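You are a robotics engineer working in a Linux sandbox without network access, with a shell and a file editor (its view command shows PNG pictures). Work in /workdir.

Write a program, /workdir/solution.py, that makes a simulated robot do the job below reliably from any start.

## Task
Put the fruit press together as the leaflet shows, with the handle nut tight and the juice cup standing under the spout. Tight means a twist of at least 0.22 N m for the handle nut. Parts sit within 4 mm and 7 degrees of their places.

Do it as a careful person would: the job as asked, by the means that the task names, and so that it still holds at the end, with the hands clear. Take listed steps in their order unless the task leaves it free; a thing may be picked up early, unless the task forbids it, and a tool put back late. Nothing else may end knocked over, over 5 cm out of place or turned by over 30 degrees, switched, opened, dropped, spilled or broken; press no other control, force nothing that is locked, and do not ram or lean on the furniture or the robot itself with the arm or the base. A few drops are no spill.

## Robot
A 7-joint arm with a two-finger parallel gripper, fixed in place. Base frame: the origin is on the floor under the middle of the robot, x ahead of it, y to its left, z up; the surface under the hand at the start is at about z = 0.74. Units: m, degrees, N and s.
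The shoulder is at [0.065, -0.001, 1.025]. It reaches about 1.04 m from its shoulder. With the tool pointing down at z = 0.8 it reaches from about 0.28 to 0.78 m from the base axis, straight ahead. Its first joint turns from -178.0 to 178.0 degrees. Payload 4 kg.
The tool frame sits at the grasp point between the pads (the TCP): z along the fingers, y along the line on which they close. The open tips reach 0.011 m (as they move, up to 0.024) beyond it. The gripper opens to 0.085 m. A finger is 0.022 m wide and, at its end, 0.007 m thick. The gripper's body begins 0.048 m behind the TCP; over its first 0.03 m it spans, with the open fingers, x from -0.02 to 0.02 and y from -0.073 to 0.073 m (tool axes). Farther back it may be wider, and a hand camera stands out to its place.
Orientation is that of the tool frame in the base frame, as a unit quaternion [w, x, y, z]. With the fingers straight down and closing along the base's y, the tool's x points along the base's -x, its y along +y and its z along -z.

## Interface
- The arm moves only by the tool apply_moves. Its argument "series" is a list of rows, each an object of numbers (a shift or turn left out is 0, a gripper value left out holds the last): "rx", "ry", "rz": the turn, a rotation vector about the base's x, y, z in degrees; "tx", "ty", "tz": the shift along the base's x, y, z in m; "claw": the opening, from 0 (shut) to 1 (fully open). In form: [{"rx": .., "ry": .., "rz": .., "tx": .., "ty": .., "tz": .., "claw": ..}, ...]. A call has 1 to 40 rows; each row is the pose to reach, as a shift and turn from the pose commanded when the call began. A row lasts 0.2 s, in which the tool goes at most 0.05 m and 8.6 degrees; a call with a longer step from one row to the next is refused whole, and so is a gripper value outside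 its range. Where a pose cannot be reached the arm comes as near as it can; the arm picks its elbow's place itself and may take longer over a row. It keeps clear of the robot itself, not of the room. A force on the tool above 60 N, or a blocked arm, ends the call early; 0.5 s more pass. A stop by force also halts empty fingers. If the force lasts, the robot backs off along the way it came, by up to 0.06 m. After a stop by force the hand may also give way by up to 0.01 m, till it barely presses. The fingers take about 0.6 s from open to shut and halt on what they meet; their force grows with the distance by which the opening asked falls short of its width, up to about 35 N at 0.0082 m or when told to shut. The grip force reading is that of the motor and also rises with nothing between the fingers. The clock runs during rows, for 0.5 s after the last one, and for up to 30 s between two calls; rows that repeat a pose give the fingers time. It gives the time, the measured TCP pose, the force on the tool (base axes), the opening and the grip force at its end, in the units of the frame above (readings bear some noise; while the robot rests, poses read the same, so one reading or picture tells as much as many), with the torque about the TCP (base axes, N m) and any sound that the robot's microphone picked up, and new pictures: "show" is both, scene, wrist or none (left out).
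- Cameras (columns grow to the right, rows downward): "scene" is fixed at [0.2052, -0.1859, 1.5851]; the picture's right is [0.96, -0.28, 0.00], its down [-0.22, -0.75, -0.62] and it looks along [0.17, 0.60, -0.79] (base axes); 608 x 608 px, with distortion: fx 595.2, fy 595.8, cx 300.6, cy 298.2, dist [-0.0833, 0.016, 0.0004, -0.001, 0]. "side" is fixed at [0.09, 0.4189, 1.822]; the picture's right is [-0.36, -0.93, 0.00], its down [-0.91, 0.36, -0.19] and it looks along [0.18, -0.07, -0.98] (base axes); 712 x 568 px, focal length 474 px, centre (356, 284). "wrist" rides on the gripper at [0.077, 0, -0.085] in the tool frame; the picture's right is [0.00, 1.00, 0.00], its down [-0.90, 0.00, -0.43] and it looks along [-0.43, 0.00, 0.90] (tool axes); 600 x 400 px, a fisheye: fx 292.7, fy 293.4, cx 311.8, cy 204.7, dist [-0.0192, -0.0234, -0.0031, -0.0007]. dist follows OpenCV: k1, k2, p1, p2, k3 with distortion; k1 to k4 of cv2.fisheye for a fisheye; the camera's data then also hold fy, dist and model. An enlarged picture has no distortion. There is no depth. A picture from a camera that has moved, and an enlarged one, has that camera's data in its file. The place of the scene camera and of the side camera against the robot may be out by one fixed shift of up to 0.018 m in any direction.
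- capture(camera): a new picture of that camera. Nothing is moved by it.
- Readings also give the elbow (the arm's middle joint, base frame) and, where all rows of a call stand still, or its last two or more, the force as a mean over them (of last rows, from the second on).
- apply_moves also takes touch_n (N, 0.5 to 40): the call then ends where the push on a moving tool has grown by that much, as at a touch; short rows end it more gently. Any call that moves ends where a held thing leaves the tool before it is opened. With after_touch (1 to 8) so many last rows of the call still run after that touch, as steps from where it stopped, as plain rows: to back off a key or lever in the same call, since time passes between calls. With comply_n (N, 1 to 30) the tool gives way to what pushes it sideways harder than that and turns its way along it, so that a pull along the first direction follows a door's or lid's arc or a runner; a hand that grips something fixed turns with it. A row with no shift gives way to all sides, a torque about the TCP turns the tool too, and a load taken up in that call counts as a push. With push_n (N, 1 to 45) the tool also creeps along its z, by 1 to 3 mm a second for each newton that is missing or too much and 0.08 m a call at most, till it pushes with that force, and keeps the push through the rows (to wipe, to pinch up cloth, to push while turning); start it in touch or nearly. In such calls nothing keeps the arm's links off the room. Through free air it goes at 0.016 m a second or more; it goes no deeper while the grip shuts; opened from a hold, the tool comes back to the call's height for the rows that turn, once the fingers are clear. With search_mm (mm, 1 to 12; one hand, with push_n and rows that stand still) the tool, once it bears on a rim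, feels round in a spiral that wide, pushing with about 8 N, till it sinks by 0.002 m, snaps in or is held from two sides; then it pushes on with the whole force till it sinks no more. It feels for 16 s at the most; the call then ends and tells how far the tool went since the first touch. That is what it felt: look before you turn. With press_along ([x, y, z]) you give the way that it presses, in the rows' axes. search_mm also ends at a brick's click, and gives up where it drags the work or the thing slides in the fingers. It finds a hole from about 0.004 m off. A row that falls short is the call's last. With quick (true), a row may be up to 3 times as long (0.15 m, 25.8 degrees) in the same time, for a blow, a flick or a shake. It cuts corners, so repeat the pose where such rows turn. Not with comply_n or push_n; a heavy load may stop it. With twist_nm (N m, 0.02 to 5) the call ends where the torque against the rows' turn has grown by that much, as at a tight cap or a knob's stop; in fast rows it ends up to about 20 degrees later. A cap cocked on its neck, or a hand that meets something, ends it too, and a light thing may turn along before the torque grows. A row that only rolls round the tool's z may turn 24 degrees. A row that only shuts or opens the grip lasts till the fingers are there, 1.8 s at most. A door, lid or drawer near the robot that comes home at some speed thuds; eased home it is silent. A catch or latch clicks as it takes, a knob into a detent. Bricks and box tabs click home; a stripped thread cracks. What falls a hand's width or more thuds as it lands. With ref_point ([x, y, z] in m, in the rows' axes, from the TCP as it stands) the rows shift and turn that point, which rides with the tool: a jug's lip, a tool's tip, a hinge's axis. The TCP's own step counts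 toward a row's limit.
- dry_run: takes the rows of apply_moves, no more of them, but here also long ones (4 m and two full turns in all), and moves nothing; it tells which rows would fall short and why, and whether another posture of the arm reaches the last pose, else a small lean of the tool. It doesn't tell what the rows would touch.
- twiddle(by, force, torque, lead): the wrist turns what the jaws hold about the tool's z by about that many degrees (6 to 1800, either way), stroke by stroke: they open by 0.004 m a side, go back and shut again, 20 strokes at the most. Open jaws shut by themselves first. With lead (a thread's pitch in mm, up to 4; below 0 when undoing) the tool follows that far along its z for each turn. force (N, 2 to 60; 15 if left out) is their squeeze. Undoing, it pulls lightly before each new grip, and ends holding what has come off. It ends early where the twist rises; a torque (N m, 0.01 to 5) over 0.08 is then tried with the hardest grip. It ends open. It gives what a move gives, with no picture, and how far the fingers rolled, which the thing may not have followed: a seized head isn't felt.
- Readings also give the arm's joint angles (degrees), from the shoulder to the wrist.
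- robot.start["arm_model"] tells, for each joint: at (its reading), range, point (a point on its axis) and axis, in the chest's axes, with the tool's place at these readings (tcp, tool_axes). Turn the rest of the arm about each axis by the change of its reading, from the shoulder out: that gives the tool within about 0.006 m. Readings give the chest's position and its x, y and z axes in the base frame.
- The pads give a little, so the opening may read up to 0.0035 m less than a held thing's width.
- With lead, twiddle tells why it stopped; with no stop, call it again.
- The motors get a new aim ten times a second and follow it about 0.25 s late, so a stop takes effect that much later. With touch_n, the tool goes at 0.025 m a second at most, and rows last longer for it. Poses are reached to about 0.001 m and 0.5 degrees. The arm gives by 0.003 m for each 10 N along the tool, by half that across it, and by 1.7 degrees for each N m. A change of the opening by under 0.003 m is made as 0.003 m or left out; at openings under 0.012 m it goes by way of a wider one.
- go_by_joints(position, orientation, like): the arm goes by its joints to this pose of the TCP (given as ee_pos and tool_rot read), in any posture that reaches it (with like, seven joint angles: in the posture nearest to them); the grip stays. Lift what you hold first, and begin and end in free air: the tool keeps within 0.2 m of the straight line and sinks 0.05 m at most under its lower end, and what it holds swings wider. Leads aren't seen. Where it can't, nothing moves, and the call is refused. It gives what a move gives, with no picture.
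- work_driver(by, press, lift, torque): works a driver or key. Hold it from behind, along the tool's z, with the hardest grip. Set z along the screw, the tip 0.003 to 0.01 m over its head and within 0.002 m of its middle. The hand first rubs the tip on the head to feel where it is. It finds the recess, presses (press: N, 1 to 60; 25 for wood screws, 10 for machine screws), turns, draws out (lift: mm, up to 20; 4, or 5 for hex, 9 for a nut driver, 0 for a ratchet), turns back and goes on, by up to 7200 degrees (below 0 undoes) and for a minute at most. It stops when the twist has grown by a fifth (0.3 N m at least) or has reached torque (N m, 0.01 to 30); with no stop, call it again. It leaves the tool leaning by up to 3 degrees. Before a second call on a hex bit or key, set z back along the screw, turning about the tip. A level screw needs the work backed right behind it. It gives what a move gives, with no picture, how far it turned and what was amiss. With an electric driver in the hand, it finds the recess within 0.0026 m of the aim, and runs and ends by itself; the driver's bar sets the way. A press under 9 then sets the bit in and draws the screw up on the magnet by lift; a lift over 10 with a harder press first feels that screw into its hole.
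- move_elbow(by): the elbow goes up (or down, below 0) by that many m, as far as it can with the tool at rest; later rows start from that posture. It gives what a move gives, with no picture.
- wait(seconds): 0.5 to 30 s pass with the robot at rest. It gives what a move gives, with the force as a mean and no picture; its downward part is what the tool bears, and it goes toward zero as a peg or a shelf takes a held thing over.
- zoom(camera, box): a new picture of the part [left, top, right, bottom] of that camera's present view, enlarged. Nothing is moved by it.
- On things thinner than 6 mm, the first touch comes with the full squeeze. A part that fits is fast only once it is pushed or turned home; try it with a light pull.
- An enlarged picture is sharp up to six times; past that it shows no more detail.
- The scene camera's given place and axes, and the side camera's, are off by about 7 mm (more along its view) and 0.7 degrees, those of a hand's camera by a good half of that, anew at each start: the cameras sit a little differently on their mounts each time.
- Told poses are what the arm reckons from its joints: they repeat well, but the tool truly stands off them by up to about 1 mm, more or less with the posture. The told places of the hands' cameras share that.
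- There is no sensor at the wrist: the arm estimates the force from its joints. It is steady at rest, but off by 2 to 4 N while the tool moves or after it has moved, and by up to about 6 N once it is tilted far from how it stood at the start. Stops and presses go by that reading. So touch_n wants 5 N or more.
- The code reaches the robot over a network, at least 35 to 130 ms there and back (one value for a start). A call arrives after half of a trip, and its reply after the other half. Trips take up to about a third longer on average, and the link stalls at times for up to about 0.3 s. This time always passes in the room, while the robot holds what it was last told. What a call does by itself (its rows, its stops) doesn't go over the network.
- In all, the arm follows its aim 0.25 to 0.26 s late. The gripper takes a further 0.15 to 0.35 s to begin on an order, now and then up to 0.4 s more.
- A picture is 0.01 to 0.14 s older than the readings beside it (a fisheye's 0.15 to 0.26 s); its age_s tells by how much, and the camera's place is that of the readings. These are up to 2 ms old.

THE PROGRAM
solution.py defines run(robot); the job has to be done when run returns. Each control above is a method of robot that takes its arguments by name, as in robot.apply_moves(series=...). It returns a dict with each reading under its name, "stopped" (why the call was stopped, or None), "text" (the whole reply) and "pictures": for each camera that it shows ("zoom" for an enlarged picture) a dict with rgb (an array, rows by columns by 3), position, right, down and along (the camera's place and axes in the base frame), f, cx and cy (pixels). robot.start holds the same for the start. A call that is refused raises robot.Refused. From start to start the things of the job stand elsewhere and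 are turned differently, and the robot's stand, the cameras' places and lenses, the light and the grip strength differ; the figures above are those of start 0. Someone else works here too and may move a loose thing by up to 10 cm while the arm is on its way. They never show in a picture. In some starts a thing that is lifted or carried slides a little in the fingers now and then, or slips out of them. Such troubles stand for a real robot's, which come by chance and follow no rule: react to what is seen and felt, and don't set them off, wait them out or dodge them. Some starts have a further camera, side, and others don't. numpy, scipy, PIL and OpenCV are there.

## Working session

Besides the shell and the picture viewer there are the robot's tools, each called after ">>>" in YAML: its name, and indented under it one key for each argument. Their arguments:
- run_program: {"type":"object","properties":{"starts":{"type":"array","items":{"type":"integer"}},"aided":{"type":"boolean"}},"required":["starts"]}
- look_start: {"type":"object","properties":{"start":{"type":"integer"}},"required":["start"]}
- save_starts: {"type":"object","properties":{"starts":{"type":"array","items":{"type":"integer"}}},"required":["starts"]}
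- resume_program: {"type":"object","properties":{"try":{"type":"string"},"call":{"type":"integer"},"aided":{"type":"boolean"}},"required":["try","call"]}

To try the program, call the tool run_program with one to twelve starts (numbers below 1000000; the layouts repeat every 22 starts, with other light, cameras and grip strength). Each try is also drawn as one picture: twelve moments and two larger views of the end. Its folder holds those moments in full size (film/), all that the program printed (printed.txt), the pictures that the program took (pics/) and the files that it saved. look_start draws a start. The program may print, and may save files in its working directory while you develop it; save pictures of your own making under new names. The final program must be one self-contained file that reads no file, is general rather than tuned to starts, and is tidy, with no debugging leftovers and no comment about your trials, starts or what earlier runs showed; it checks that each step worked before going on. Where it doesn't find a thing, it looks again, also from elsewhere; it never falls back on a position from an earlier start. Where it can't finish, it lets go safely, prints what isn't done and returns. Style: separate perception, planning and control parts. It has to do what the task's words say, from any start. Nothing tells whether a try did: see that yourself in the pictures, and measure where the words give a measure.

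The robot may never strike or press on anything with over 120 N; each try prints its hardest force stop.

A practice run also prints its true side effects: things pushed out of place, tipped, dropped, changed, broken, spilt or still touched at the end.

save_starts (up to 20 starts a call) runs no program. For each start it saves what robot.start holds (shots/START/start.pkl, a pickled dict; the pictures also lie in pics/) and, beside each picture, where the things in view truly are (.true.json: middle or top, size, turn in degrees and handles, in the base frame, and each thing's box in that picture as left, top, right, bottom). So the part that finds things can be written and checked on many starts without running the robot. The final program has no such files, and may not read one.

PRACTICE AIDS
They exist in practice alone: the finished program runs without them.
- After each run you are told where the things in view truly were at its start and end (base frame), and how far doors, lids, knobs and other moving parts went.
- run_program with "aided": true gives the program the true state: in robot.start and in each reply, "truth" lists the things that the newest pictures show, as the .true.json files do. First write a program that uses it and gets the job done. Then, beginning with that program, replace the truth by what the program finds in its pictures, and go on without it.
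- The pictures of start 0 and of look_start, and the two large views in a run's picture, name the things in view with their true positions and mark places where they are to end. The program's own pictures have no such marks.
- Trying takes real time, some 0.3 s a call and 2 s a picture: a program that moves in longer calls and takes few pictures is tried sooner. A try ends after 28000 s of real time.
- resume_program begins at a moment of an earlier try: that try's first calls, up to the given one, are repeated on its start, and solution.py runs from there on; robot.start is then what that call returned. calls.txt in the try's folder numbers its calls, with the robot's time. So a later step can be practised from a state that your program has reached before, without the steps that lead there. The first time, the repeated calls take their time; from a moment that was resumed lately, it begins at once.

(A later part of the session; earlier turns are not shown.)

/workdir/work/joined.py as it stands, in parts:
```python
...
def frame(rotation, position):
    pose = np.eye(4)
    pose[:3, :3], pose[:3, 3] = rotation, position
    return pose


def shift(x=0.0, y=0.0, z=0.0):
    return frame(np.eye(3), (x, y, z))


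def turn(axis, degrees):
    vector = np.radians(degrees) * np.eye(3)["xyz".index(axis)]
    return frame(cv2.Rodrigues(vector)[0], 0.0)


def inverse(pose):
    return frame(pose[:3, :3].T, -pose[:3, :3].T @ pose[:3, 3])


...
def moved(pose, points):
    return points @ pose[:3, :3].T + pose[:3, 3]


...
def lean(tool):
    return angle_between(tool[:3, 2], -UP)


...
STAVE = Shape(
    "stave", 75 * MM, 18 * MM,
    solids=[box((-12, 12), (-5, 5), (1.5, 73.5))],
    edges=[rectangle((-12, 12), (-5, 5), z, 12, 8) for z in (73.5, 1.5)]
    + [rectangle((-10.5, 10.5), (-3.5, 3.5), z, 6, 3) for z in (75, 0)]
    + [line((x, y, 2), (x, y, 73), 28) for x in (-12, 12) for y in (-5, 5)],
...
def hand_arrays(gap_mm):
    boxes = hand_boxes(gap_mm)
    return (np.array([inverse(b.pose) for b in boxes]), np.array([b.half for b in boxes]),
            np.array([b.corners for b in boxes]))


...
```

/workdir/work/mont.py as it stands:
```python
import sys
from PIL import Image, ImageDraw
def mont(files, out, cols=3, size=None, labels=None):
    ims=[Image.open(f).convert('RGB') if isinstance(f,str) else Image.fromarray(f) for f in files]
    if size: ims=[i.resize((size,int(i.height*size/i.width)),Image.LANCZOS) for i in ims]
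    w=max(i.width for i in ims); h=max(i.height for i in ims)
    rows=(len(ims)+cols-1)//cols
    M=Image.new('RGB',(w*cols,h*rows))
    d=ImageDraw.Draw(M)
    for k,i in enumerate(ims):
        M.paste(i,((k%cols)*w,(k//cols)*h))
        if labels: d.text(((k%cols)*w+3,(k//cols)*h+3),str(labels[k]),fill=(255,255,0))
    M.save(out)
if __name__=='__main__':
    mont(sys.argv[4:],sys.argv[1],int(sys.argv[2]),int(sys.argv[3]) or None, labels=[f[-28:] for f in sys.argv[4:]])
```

View /workdir/work/m.png

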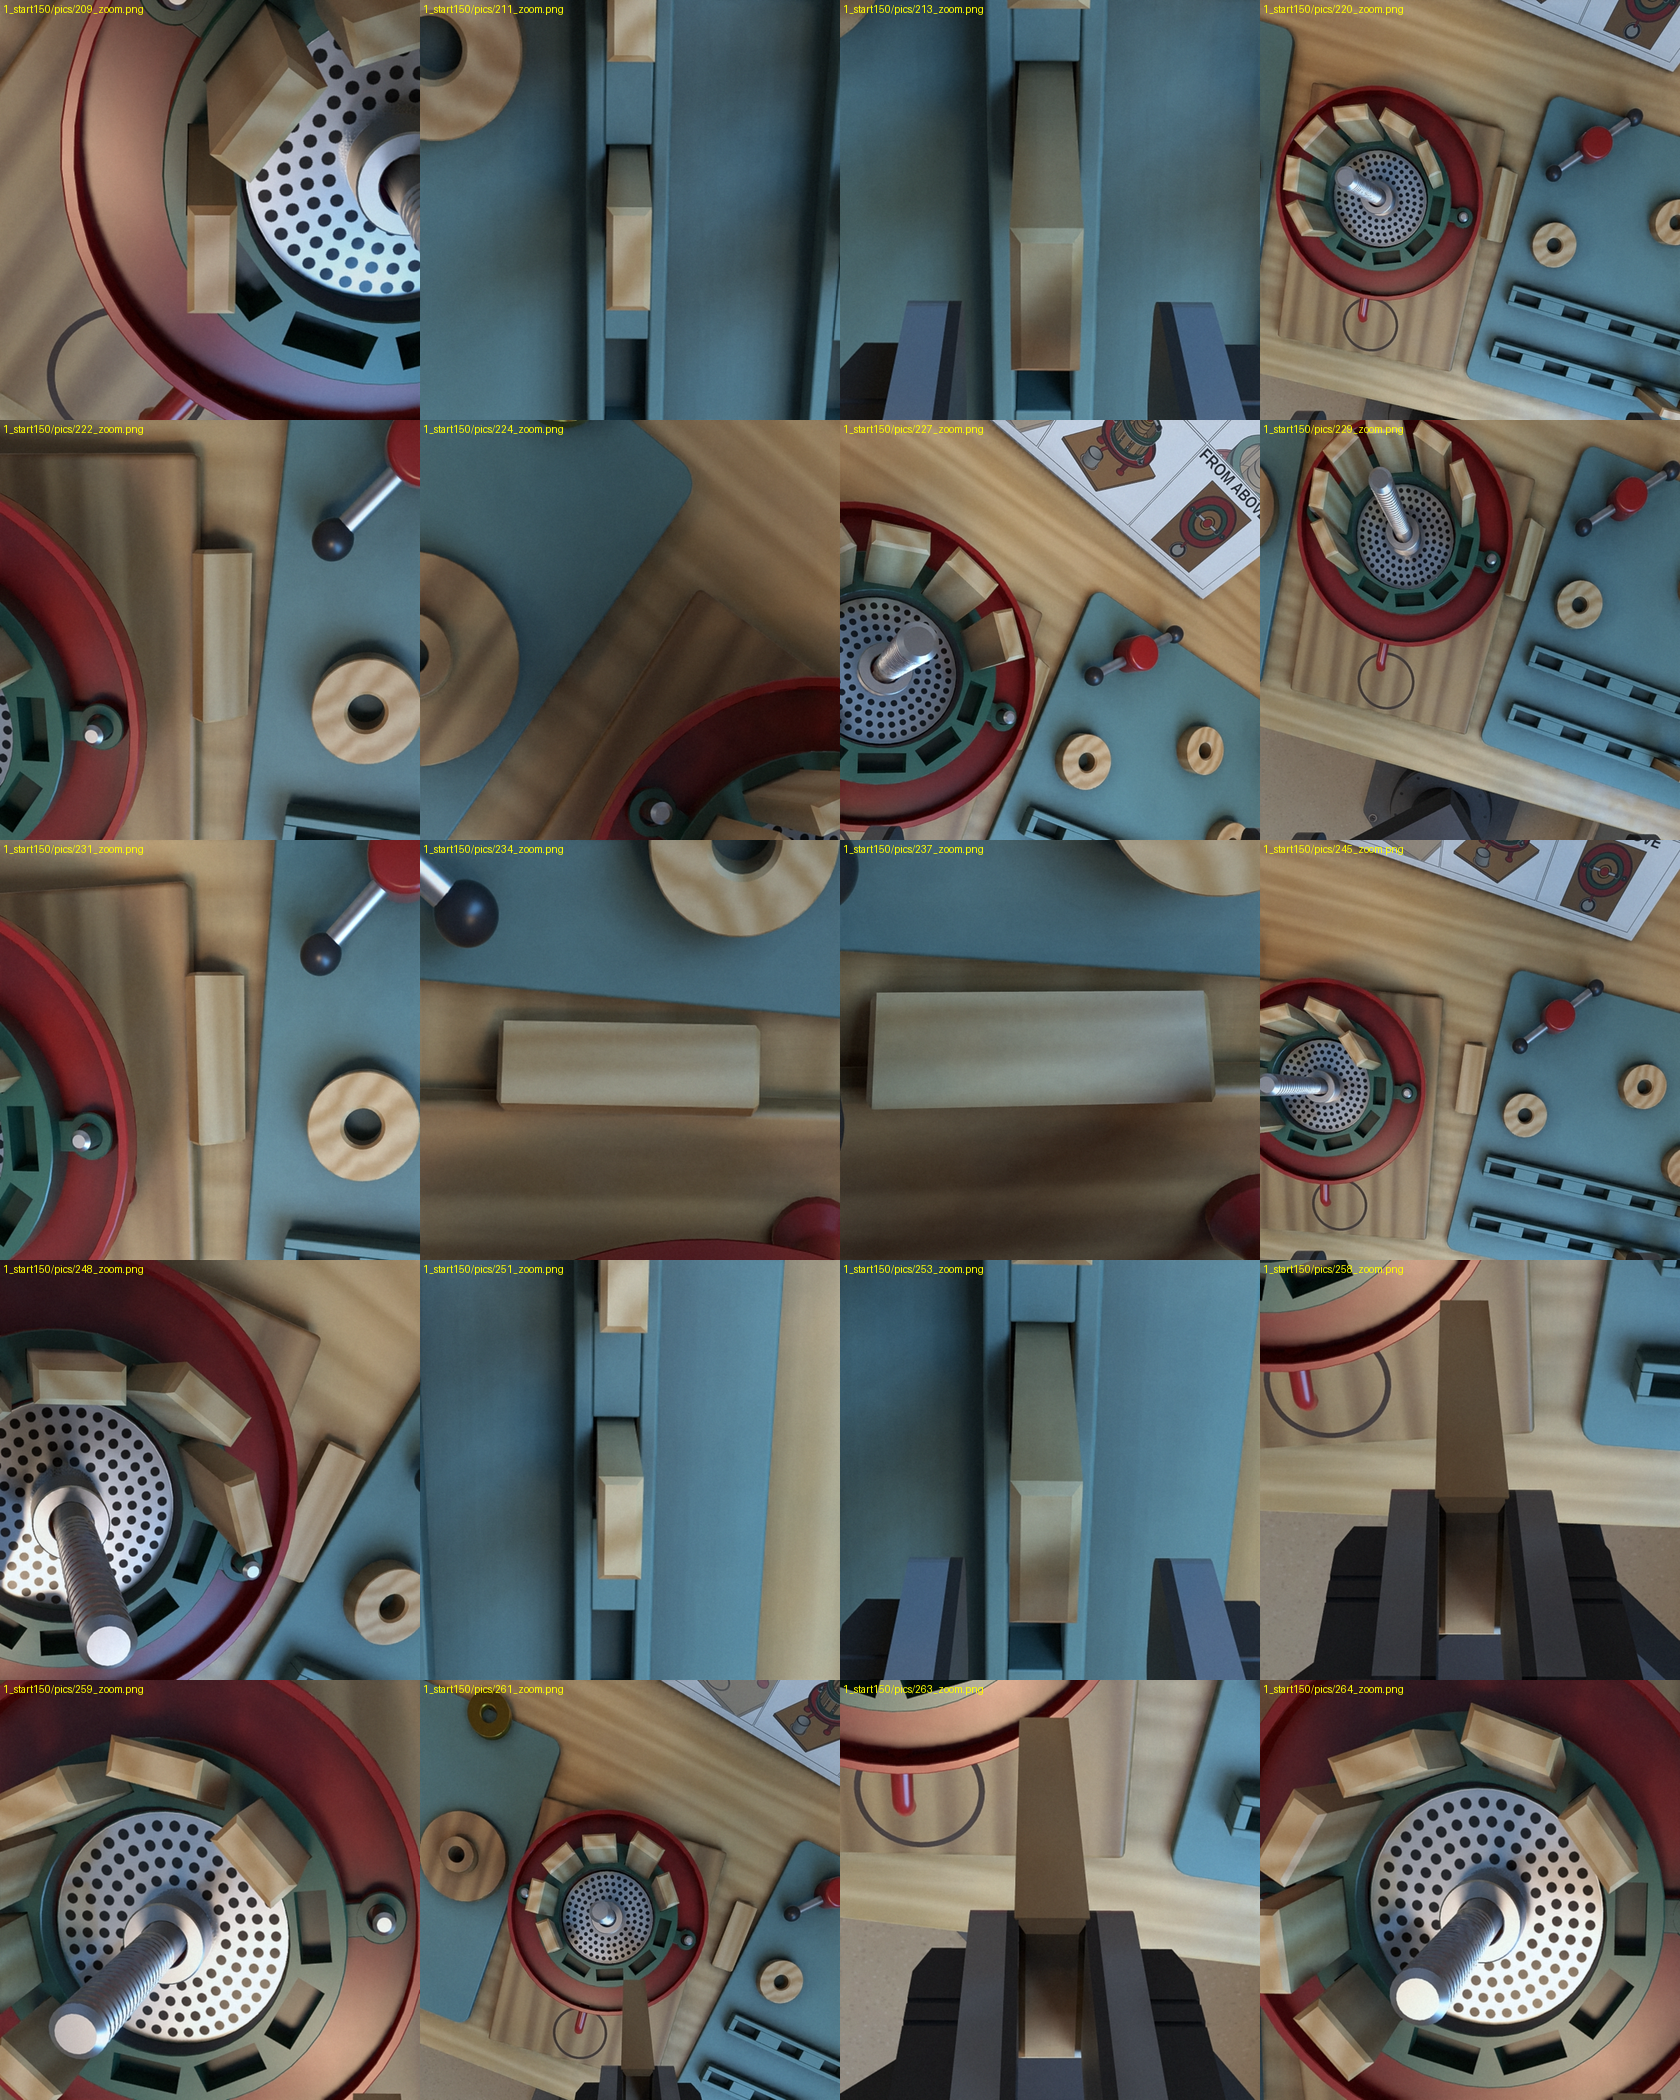

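```bash
cd /workdir; cat build.sh; cp solution.py work/solution_031.py; cat > solution.py <<'EOF'
def run(robot):
    s = robot.start
    print({k: s.get(k) for k in ("time_s", "ee_pos", "tool_rot", "contact_force", "finger_gap", "joint angles", "stopped")})
    for camera in ("scene", "wrist"):
        robot.capture(camera=camera)
EOF
```

```text
#!/bin/bash
# build.sh [final | resume-state-file]
cd /workdir
if [ "$1" = final ]; then cat src/[a-y]_*.py > solution.py
else cat src/[a-z]_*.py > solution.py
  [ -n "$1" ] && sed -i "s#^RESUME = None#RESUME = '$1'#" solution.py
fi
python3 -m py_compile solution.py && wc -l solution.py
```

>>> resume_program:
  try: "031_start150"
  call: 199

```text
start 150: the program ran to its end; ended at 484 s after 2 calls; force stops 0; side effects: press stave7 is still touched; picture: runs/032_start150/film.png
truly, at the start (base frame, m): press base middle [0.239, 0.45, 0.839], turned -43.0 degrees; socket ring middle [0.078, 0.789, 0.756], turned -122.0 degrees; top hoop middle [-0.064, 0.651, 0.756], turned 135.0 degrees; stave middle [0.289, 0.27, 0.785], turned -47.0 degrees; stave middle [0.326, 0.23, 0.785], turned -47.0 degrees; stave middle [0.364, 0.189, 0.785], turned -47.0 degrees; stave middle [0.401, 0.149, 0.785], turned -47.0 degrees; stave middle [0.438, 0.109, 0.785], turned -47.0 degrees; stave middle [0.336, 0.314, 0.785], turned -47.0 degrees; stave middle [0.374, 0.274, 0.785], turned -47.0 degrees; stave middle [0.411, 0.233, 0.785], turned -47.0 degrees; stave middle [0.449, 0.193, 0.785], turned -47.0 degrees; stave middle [0.486, 0.153, 0.785], turned -47.0 degrees; drain disc middle [0.035, 0.523, 0.76], turned 135.0 degrees; pressing plate middle [0.127, 0.601, 0.762], turned 135.0 degrees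; spacer block middle [0.389, 0.351, 0.756], turned -138.0 degrees
truly, at the end (base frame, m): press base middle [0.239, 0.45, 0.839], turned -43.0 degrees; socket ring middle [0.261, 0.474, 0.82], turned 137.0 degrees; top hoop middle [-0.064, 0.651, 0.756], turned 135.0 degrees; stave middle [0.251, 0.525, 0.853], turned -168.0 degrees; stave middle [0.223, 0.51, 0.853], turned -133.0 degrees; stave middle [0.21, 0.481, 0.853], turned -96.0 degrees; stave middle [0.401, 0.149, 0.785], turned -47.0 degrees; stave middle [0.438, 0.109, 0.785], turned -47.0 degrees; stave middle [0.282, 0.521, 0.853], turned -25.0 degrees; stave middle [0.307, 0.499, 0.853], turned 119.0 degrees; stave middle [0.309, 0.468, 0.853], turned 83.0 degrees; stave middle [0.36, 0.417, 0.751], turned -43.0 degrees; stave middle [0.486, 0.153, 0.785], turned -47.0 degrees; drain disc middle [0.261, 0.474, 0.824], turned 132.0 degrees; pressing plate middle [0.127, 0.601, 0.762], turned 135.0 degrees; spacer block middle [0.389, 0.351, 0.756], turned -138.0 degrees
{'time_s': 484.0, 'ee_pos': [0.3598, 0.4167, 0.7795], 'tool_rot': [0.042, 0.932, -0.358, 0.038], 'contact_force': [1.4, -0.5, -1.2], 'finger_gap': 0.0853, 'joint angles': [75.4, 50.5, 31.5, 88.2, -23.5, 52.0, -79.9], 'stopped': "stopped in row 3: the force on the tool changed by as much as was asked; the commanded pose now lies on the row's line, as far along as the tool got"}
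```

```bash
cd /workdir; ./build.sh final; ls runs/032_start150/pics runs/032_start150/film | head -30; grep -n "def hand_boxes" -A42 src/b_models.py; grep -n "STAVE = " -B2 -A8 src/b_models.py; grep -n "class Shape" -A60 src/b_models.py
```

```text
2266 solution.py
runs/032_start150/film:
00_0s.png
01_25s.png
02_47s.png
03_80s.png
04_113s.png
05_146s.png
06_176s.png
07_219s.png
08_272s.png
09_340s.png
10_403s.png
11_484s.png

runs/032_start150/pics:
240_scene.json
240_scene.png
241_wrist.json
241_wrist.png
154:def hand_boxes(gap_mm):
155-    """The gripper, its camera and the wrist as boxes in the tool frame; the pads come first."""
156-    inner, tip = gap_mm / 2, tip_reach(gap_mm * MM) / MM
157-    closed = 1 - gap_mm * MM / OPEN_GAP
158-    knuckle, heel = (64 - 6 * closed ** 2, -90 + 25 * closed), (inner + 25.5, tip - 52)
159-    finger = [box((-11, 11), (inner, inner + 6.5), (tip - 37.5, tip)),
160-              box((-7.5, 7.5), (inner + 6.5, inner + 13), (tip - 40, tip - 6.5)),
161-              box((-14, 14), (inner + 1, inner + 27), (tip - 57, tip - 39)),
162-              link((12.7, -77), (inner + 7.5, tip - 45.5), 19.5), link(heel, knuckle, 14),
163-              link((31, -84), knuckle, 5)]
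164-    body = [box((-15, 15), (-27, 27), (-66, -48)), box((-15, 15), (-42, 42), (-102, -66)),
165-            box((-38, 38), (-38, 38), (-165, -101)), box((-54, -30), (-14, 14), (-124, -83)),
166-            box((38, 70), (-7, 7), (-127, -102)), box((35, 79), (-48, 48), (-172, -135)),
167-            box((-46, 46), (-46, 46), (-355, -165)), box((66, 100), (-14, 14), (-118, -83))]
168-    return [side for part in finger for side in (part, part.at(turn("z", 180.0)))] + body
169-
90-    tint="warm")
91-
92:STAVE = Shape(
93-    "stave", 75 * MM, 18 * MM,
94-    solids=[box((-12, 12), (-5, 5), (1.5, 73.5))],
95-    edges=[rectangle((-12, 12), (-5, 5), z, 12, 8) for z in (73.5, 1.5)]
96-    + [rectangle((-10.5, 10.5), (-3.5, 3.5), z, 6, 3) for z in (75, 0)]
97-    + [line((x, y, 2), (x, y, 73), 28) for x in (-12, 12) for y in (-5, 5)],
98-    period=180.0, tint="warm")
99-
100-SPACER = Shape(
7:class Shape:
8-    name: str
9-    height: float
10-    radius: float                               # of the room that its body takes on the table
11-    solids: list                                # what hides edges and what the hand must miss
12-    edges: list                                 # sharp edges
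13-    rods: list = field(default_factory=list)    # round rods and balls, whose outline depends on the view
14-    balls: list = field(default_factory=list)
15-    period: float = 0.0                         # turn after which it looks the same; 0 if it is round
16-    tint: str = ""                              # the colour of its top, where that tells it apart
17-
18-    @cached_property
19-    def pivot(self):
20-        return self.edges[0][:, :3].mean(0)
21-
22-    @property
23-    def middle(self):
24-        return UP * self.height / 2
25-
26-    @cached_property
27-    def cloud(self):
28-        return np.vstack([solid.surface(4 * MM) for solid in self.solids])
29-
30-    @cached_property
31-    def hull(self):
32-        return self.cloud[ConvexHull(self.cloud).vertices]
33-
34-    def resting(self, rotation, level):
35-        """The pose so turned, with its middle over the origin and its lowest point at the level."""
36-        pose = rotation @ shift(*-self.middle)
37-        return raised(pose, level - moved(pose, self.hull)[:, 2].min())
38-
39-    def outline(self, eye):
40-        """Edge points for a view from the eye. Edges that run toward it look short and keep fewer."""
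41-        edges = np.vstack(self.edges + [rod_outline(*rod, eye) for rod in self.rods]
42-                          + [ball_outline(*ball, eye) for ball in self.balls])
43-        slant = np.linalg.norm(np.cross(edges[:, 3:], unit(eye - edges[:, :3])), axis=1)
44-        return edges[np.diff(np.floor(np.cumsum(np.minimum(1.5 * slant, 1.0))), prepend=0.0) > 0]
45-
46-
47-PAN_FLOOR, BOARD_TOP, SPINDLE_TOP, PIN_TOP = 72 * MM, 14 * MM, 198 * MM, 92.5 * MM
48-CUP_MARK = np.array([0.0, -132 * MM, BOARD_TOP])
49-SLOT_RADIUS, SLOT_FLOOR, SLOT_COUNT = 52 * MM, 3 * MM, 10
50-MAT_THICKNESS = 8 * MM
51-HOOP_SKIRT = 14.3 * MM      # how far the hoop reaches down over the staves
52-THREAD_LEAD_IN = 5 * MM     # how far the nut slips over the spindle before the threads meet
53-THREAD_PITCH = 2 * MM
54-
55-BASE = Shape(
56-    "press base", SPINDLE_TOP, 92 * MM,
57-    solids=[tube(88, 92, 72.3, 82.5), tube(0, 90, 70, 72), tube(0, 7, 72, 196), tube(0, 4, 72, 91, x=76),
58-            tube(0, 4, 72, 91, x=-76), box((-4.5, 4.5), (-120, -92), (62, 78)),
59-            box((-100, 100), (-168, 100), (10, 14))],
60-    edges=[rim(92, 82.3, 100), rim(88, 82.5, 60), rim(92, 72.5, 60), rim(5, 198, 16), rim(7, 196, 16),
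61-           rim(2.5, 92.6, 8, x=76), rim(2.5, 92.6, 8, x=-76), rim(4, 91, 12, x=76), rim(4, 91, 12, x=-76),
62-           rim(28, 14.2, 30, y=-132), rim(31, 14.2, 30, y=-132)],
63-    rods=[((0, 0, 110), (0, 0, 192), 7, 12), ((0, -95, 74), (0, -110, 72), 4.2, 6)],
64-    period=360.0)
65-
66-RING = Shape(
67-    "socket ring", 16 * MM, 64 * MM,
```

View /workdir/runs/032_start150/film.png

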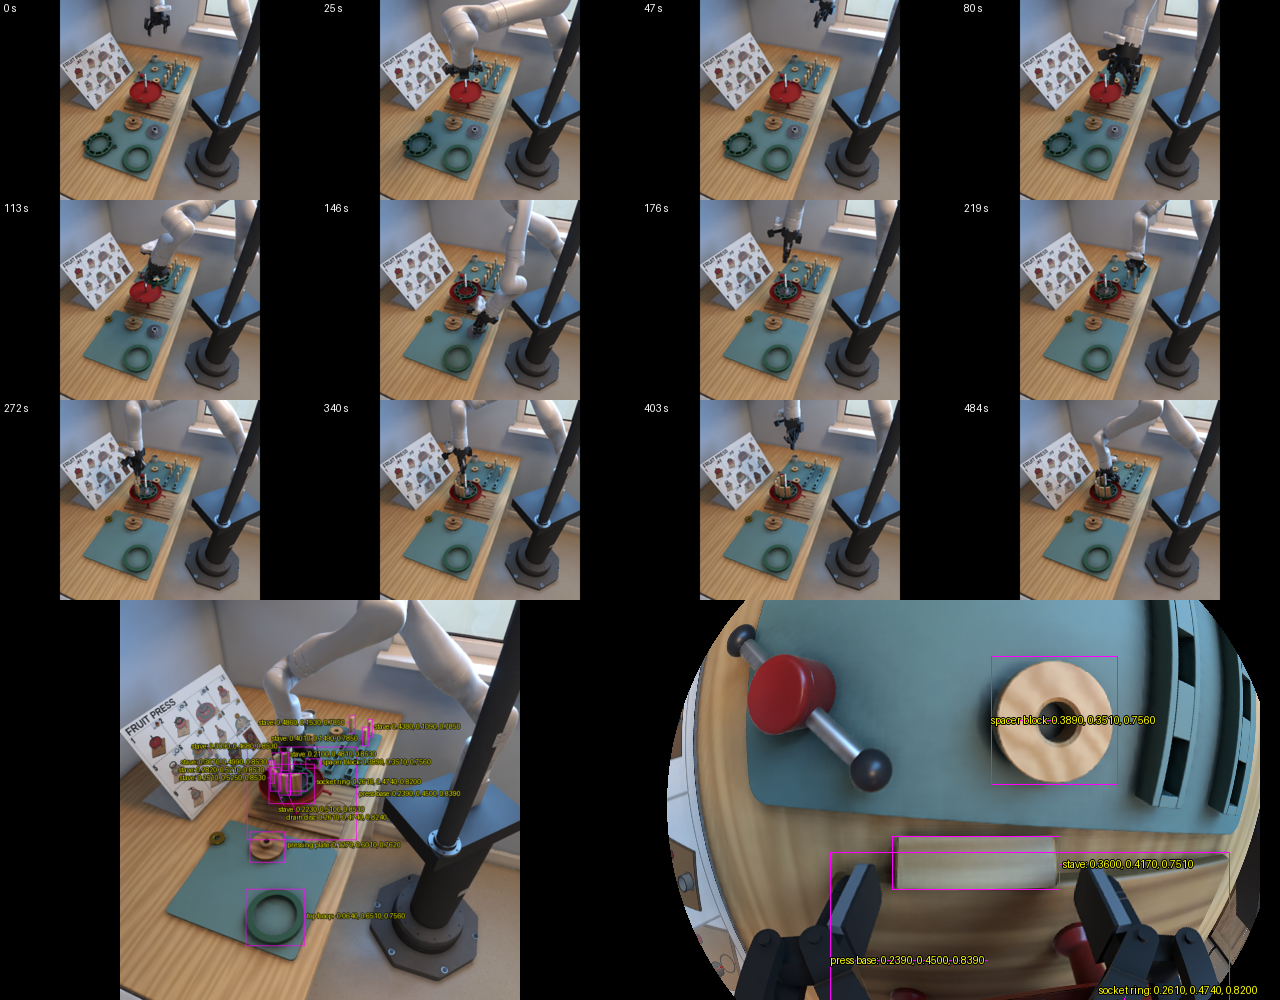

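```bash
cd /workdir/work; cat > t47.py <<'EOF'
from dev import *
w,x,y,z=[0.042, 0.932, -0.358, 0.038]
tool=frame(Rotation.from_quat([x,y,z,w]).as_matrix(),np.array([0.3598, 0.4167, 0.7795]))
print(tool.round(3), lean(tool))
for c,yaw in (([0.309,0.468,0.853],83),([0.307,0.499,0.853],119)):
    p=shift(*c)@turn('z',yaw)@shift(z=-.0375)
    pts=moved(inverse(tool)@p,STAVE.cloud)
    top=moved(inverse(tool)@p,np.array([[sx*.012,sy*.005,.0735] for sx in(-1,1) for sy in(-1,1)]))
    print((top*1000).round(1))
    inv,half,_=hand_arrays(85)
    out=np.abs(pts@inv[:,:3,:3].transpose(0,2,1)+inv[:,None,:3,3])-half[:,None]
    d=np.sqrt((out.clip(min=0)**2).sum(2).min(1)); print((d*1000).round(0))
EOF
python3 t47.py
```

```text
[[ 0.741 -0.671  0.041  0.36 ]
 [-0.664 -0.74  -0.105  0.417]
 [ 0.101  0.051 -0.994  0.78 ]
 [ 0.     0.     0.     1.   ]] 6.493863474343139
[[ -49.7    8.6 -114.8]
 [ -57.9   14.4 -115.3]
 [ -63.4  -11.  -117.2]
 [ -71.6   -5.2 -117.7]]
[ 62.  67.  68.  73.  57.  63.  34.  36.  62.  68.  50.  57.  40.  36.  12.   0.  88.  87.  50. 116.]
[[ -69.8  -20.8 -118.4]
 [ -73.1  -11.3 -118.2]
 [ -92.4  -28.5 -121.1]
 [ -95.6  -19.1 -120.9]]
[ 92.  71.  99.  76.  88.  66.  60.  54.  92.  68.  80.  67.  60.  56.  32.  17. 109. 106.  52. 136.]
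```

```bash
cd /workdir; cat > solution.py <<'EOF'
def run(robot):
    s = robot.start
    print({k: s.get(k) for k in ("time_s", "ee_pos", "tool_rot", "contact_force", "finger_gap", "joint angles", "stopped")})
    for camera in ("scene", "wrist"):
        robot.capture(camera=camera)
EOF
```

```text
(no output)
```

>>> resume_program:
  try: "031_start150"
  call: 202

```text
start 150: the program ran to its end; ended at 489 s after 2 calls; force stops 0; side effects: none; picture: runs/033_start150/film.png
truly, at the start (base frame, m): press base middle [0.239, 0.45, 0.839], turned -43.0 degrees; socket ring middle [0.078, 0.789, 0.756], turned -122.0 degrees; top hoop middle [-0.064, 0.651, 0.756], turned 135.0 degrees; stave middle [0.289, 0.27, 0.785], turned -47.0 degrees; stave middle [0.326, 0.23, 0.785], turned -47.0 degrees; stave middle [0.364, 0.189, 0.785], turned -47.0 degrees; stave middle [0.401, 0.149, 0.785], turned -47.0 degrees; stave middle [0.438, 0.109, 0.785], turned -47.0 degrees; stave middle [0.336, 0.314, 0.785], turned -47.0 degrees; stave middle [0.374, 0.274, 0.785], turned -47.0 degrees; stave middle [0.411, 0.233, 0.785], turned -47.0 degrees; stave middle [0.449, 0.193, 0.785], turned -47.0 degrees; stave middle [0.486, 0.153, 0.785], turned -47.0 degrees; drain disc middle [0.035, 0.523, 0.76], turned 135.0 degrees; pressing plate middle [0.127, 0.601, 0.762], turned 135.0 degrees; spacer block middle [0.389, 0.351, 0.756], turned -138.0 degrees
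truly, at the end (base frame, m): press base middle [0.223, 0.458, 0.839], turned -38.0 degrees; socket ring middle [0.243, 0.485, 0.82], turned 142.0 degrees; top hoop middle [-0.064, 0.651, 0.756], turned 135.0 degrees; stave middle [0.229, 0.535, 0.853], turned -164.0 degrees; stave middle [0.202, 0.517, 0.853], turned -128.0 degrees; stave middle [0.194, 0.487, 0.853], turned -92.0 degrees; stave middle [0.401, 0.149, 0.785], turned -47.0 degrees; stave middle [0.438, 0.109, 0.785], turned -47.0 degrees; stave middle [0.261, 0.534, 0.853], turned -20.0 degrees; stave middle [0.289, 0.515, 0.853], turned 124.0 degrees; stave middle [0.294, 0.483, 0.853], turned 88.0 degrees; stave middle [0.362, 0.415, 0.745], turned -42.0 degrees; stave middle [0.486, 0.153, 0.785], turned -47.0 degrees; drain disc middle [0.243, 0.484, 0.824], turned 137.0 degrees; pressing plate middle [0.127, 0.601, 0.762], turned 135.0 degrees; spacer block middle [0.389, 0.351, 0.756], turned -138.0 degrees
{'time_s': 489.1, 'ee_pos': [0.3527, 0.4216, 1.0355], 'tool_rot': [0.063, 0.916, -0.36, 0.163], 'contact_force': [1.4, 0.6, 0.6], 'finger_gap': 0.0853, 'joint angles': [90.6, 37.7, 48.1, 67.9, -7.0, 85.4, -91.4], 'stopped': None}
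```

>>> resume_program:
  try: "031_start150"
  call: 200

```text
start 150: the program ran to its end; ended at 485 s after 2 calls; force stops 0; side effects: press stave7 is still touched; picture: runs/034_start150/film.png
truly, at the start (base frame, m): press base middle [0.239, 0.45, 0.839], turned -43.0 degrees; socket ring middle [0.078, 0.789, 0.756], turned -122.0 degrees; top hoop middle [-0.064, 0.651, 0.756], turned 135.0 degrees; stave middle [0.289, 0.27, 0.785], turned -47.0 degrees; stave middle [0.326, 0.23, 0.785], turned -47.0 degrees; stave middle [0.364, 0.189, 0.785], turned -47.0 degrees; stave middle [0.401, 0.149, 0.785], turned -47.0 degrees; stave middle [0.438, 0.109, 0.785], turned -47.0 degrees; stave middle [0.336, 0.314, 0.785], turned -47.0 degrees; stave middle [0.374, 0.274, 0.785], turned -47.0 degrees; stave middle [0.411, 0.233, 0.785], turned -47.0 degrees; stave middle [0.449, 0.193, 0.785], turned -47.0 degrees; stave middle [0.486, 0.153, 0.785], turned -47.0 degrees; drain disc middle [0.035, 0.523, 0.76], turned 135.0 degrees; pressing plate middle [0.127, 0.601, 0.762], turned 135.0 degrees; spacer block middle [0.389, 0.351, 0.756], turned -138.0 degrees
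truly, at the end (base frame, m): press base middle [0.223, 0.458, 0.839], turned -38.0 degrees; socket ring middle [0.243, 0.485, 0.82], turned 142.0 degrees; top hoop middle [-0.064, 0.651, 0.756], turned 135.0 degrees; stave middle [0.228, 0.535, 0.853], turned -164.0 degrees; stave middle [0.199, 0.519, 0.853], turned -128.0 degrees; stave middle [0.187, 0.487, 0.853], turned -92.0 degrees; stave middle [0.401, 0.149, 0.785], turned -47.0 degrees; stave middle [0.438, 0.109, 0.785], turned -47.0 degrees; stave middle [0.26, 0.533, 0.853], turned -20.0 degrees; stave middle [0.287, 0.514, 0.853], turned 124.0 degrees; stave middle [0.291, 0.483, 0.853], turned 87.0 degrees; stave middle [0.362, 0.415, 0.745], turned -42.0 degrees; stave middle [0.486, 0.153, 0.785], turned -47.0 degrees; drain disc middle [0.243, 0.484, 0.824], turned 137.0 degrees; pressing plate middle [0.127, 0.601, 0.762], turned 135.0 degrees; spacer block middle [0.389, 0.351, 0.756], turned -138.0 degrees
{'time_s': 485.2, 'ee_pos': [0.3586, 0.4201, 0.7936], 'tool_rot': [0.058, 0.919, -0.366, 0.135], 'contact_force': [11.2, -2.4, 6.5], 'finger_gap': 0.0853, 'joint angles': [86.0, 52.6, 39.3, 87.3, -17.3, 52.9, -90.8], 'stopped': None}
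```

>>> resume_program:
  try: "031_start150"
  call: 201

```text
start 150: the program ran to its end; ended at 488 s after 2 calls; force stops 0; side effects: none; picture: runs/035_start150/film.png
truly, at the start (base frame, m): press base middle [0.239, 0.45, 0.839], turned -43.0 degrees; socket ring middle [0.078, 0.789, 0.756], turned -122.0 degrees; top hoop middle [-0.064, 0.651, 0.756], turned 135.0 degrees; stave middle [0.289, 0.27, 0.785], turned -47.0 degrees; stave middle [0.326, 0.23, 0.785], turned -47.0 degrees; stave middle [0.364, 0.189, 0.785], turned -47.0 degrees; stave middle [0.401, 0.149, 0.785], turned -47.0 degrees; stave middle [0.438, 0.109, 0.785], turned -47.0 degrees; stave middle [0.336, 0.314, 0.785], turned -47.0 degrees; stave middle [0.374, 0.274, 0.785], turned -47.0 degrees; stave middle [0.411, 0.233, 0.785], turned -47.0 degrees; stave middle [0.449, 0.193, 0.785], turned -47.0 degrees; stave middle [0.486, 0.153, 0.785], turned -47.0 degrees; drain disc middle [0.035, 0.523, 0.76], turned 135.0 degrees; pressing plate middle [0.127, 0.601, 0.762], turned 135.0 degrees; spacer block middle [0.389, 0.351, 0.756], turned -138.0 degrees
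truly, at the end (base frame, m): press base middle [0.223, 0.458, 0.839], turned -38.0 degrees; socket ring middle [0.243, 0.485, 0.82], turned 142.0 degrees; top hoop middle [-0.064, 0.651, 0.756], turned 135.0 degrees; stave middle [0.229, 0.534, 0.853], turned -164.0 degrees; stave middle [0.201, 0.517, 0.853], turned -128.0 degrees; stave middle [0.194, 0.487, 0.853], turned -92.0 degrees; stave middle [0.401, 0.149, 0.785], turned -47.0 degrees; stave middle [0.438, 0.109, 0.785], turned -47.0 degrees; stave middle [0.261, 0.535, 0.853], turned -20.0 degrees; stave middle [0.289, 0.515, 0.853], turned 124.0 degrees; stave middle [0.294, 0.483, 0.853], turned 88.0 degrees; stave middle [0.362, 0.415, 0.745], turned -42.0 degrees; stave middle [0.486, 0.153, 0.785], turned -47.0 degrees; drain disc middle [0.243, 0.484, 0.824], turned 137.0 degrees; pressing plate middle [0.127, 0.601, 0.762], turned 135.0 degrees; spacer block middle [0.389, 0.351, 0.756], turned -138.0 degrees
{'time_s': 488.1, 'ee_pos': [0.3526, 0.4218, 0.9901], 'tool_rot': [0.063, 0.916, -0.36, 0.163], 'contact_force': [0.3, 0.2, 1.1], 'finger_gap': 0.0853, 'joint angles': [90.7, 39.3, 46.2, 73.7, -7.3, 78.4, -92.8], 'stopped': None}
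```

```bash
cd /workdir; ./build.sh final; cat src/e_reach.py
```

```text
2266 solution.py


# ======================================================================================
# Planning: where the arm can go
# ======================================================================================

SIGHT_LEAN = 13.0       # lean at which the middle of the field above the fingers lies straight below


class Reach:
    """The arm with its elbow straight up, the posture in which all the work is done."""

    def __init__(self, start):
        model = start["arm_model"]
        chest = frame(np.array(start["chest axes"]).T, start["chest position"])
        joints, tcp = moved(chest, np.array(model["point"])), moved(chest, np.array(model["tcp"]))
        self.shoulder = np.r_[joints[0, :2], joints[1, 2]]
        self.upper, self.fore, self.hand = np.linalg.norm(np.diff([*joints[1::2], tcp], axis=0), axis=1)
        self.limits = np.array(model["range"])
        self.longest = self.upper + self.fore - 14 * MM      # from shoulder to wrist, with a slight bend left
        self.shortest = np.linalg.norm(self.upper * compass(0.0) + self.fore * compass(self.limits[3, 1] - 8.0))

    def azimuth(self, point):
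        return bearing(point - self.shoulder)

    def radius(self, point):
        return np.linalg.norm((point - self.shoulder)[:2])

    def point(self, azimuth, radius, z):
        return np.r_[(self.shoulder + radius * compass(azimuth))[:2], z]

    def wrist(self, tool):
        return tool[:3, 3] - self.hand * tool[:3, 2]

    def posture(self, tool):
        """The seven joint angles, with the elbow stretched out if the pose is too far."""
        arm = self.wrist(tool) - self.shoulder
        bend = np.arccos(np.clip((arm @ arm - self.upper ** 2 - self.fore ** 2) / (2 * self.upper * self.fore), -1, 1))
        slack = np.arctan2(self.fore * np.sin(bend), self.upper + self.fore * np.cos(bend))
        lift, bend = angle_between(arm, UP) - np.degrees(slack), np.degrees(bend)
        hand = inverse(turn("z", bearing(arm)) @ turn("y", lift + bend)) @ tool
        roll, pitch, spin = -bearing(hand[:2, 2]), tilt(hand), 180.0 - bearing([-hand[2, 0], hand[2, 1]])
        if abs(roll) > 90.0:
            roll, pitch, spin = roll + 180.0, -pitch, spin + 180.0
        return np.array([bearing(arm), lift, 0.0, bend, wrapped(roll), pitch, wrapped(spin)])

    def strain(self, tool):
        """About 0 for an easy pose, about 1 for one near the arm's limits, infinite beyond them."""
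        angles = self.posture(tool)
        spare = self.longest - np.linalg.norm(self.wrist(tool) - self.shoulder)
        leeway = min((angles - self.limits[:, 0]).min(), (self.limits[:, 1] - angles).min())
        if spare < -10 * MM or leeway < 6.0 or abs(angles[6]) > 150.0:
            return np.inf
        stretch = max(1 - spare / (30 * MM), 0.0) ** 2 + max(-spare / (5 * MM), 0.0)
        return stretch + (angles[6] / 150.0) ** 4 + (angles[5] / 100.0) ** 8 + 2.0 * (angles[5] < 0.0)

    def within(self, tool):
        """The pose moved toward the robot or away from it, at the same height, as far as the arm needs."""
        arm = self.wrist(tool) - self.shoulder
        radius = np.linalg.norm(arm[:2])
        bounds = np.sqrt(np.maximum(np.square([self.shortest, self.longest]) - arm[2] ** 2, [0.0, 0.01]))
        return shift(*(np.clip(radius, *bounds) - radius) * compass(bearing(arm))) @ tool

    def arc(self, start, goal):
        """Poses round the robot from start to goal; the camera side never turns to face the robot."""
        def polar(pose):
            azimuth = self.azimuth(pose[:3, 3])
            yaw = heading(pose)
            return np.r_[azimuth, self.radius(pose[:3, 3]), pose[2, 3], wrapped(yaw - azimuth),
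                         (turn("z", -yaw) @ pose)[:3, 2]]

        def pose_at(values):
            rotation = turn("z", values[0] + values[3]) @ tilt_to(values[4:]) @ pointing_down(0.0, 0.0)
            return self.within(frame(rotation[:3, :3], self.point(*values[:3])))

        corners = [start, *map(pose_at, np.linspace(polar(start), polar(goal), 121)[1:-1]), goal]
        effort = np.cumsum([max(distance(a, b) / (35 * MM), turn_between(a, b) / 7.0)
                            for a, b in zip(corners, corners[1:])])
        marks = np.searchsorted(effort, steps(0.0, effort[-1], 0.8)[1:-1])
        corners = [start, *(corners[mark + 1] for mark in marks), goal]
        return corners[1:]

    def viewpoint(self, eye, point, seat, yaw=0.0):
        """The tool pose that brings the wrist camera, which has that seat, to the eye to look at the point."""
        rotation = (tilt_to(point - eye) @ pointing_down(self.azimuth(eye) + yaw, SIGHT_LEAN))[:3, :3]
        return self.within(frame(rotation, eye - rotation @ seat[:3, 3]))
```

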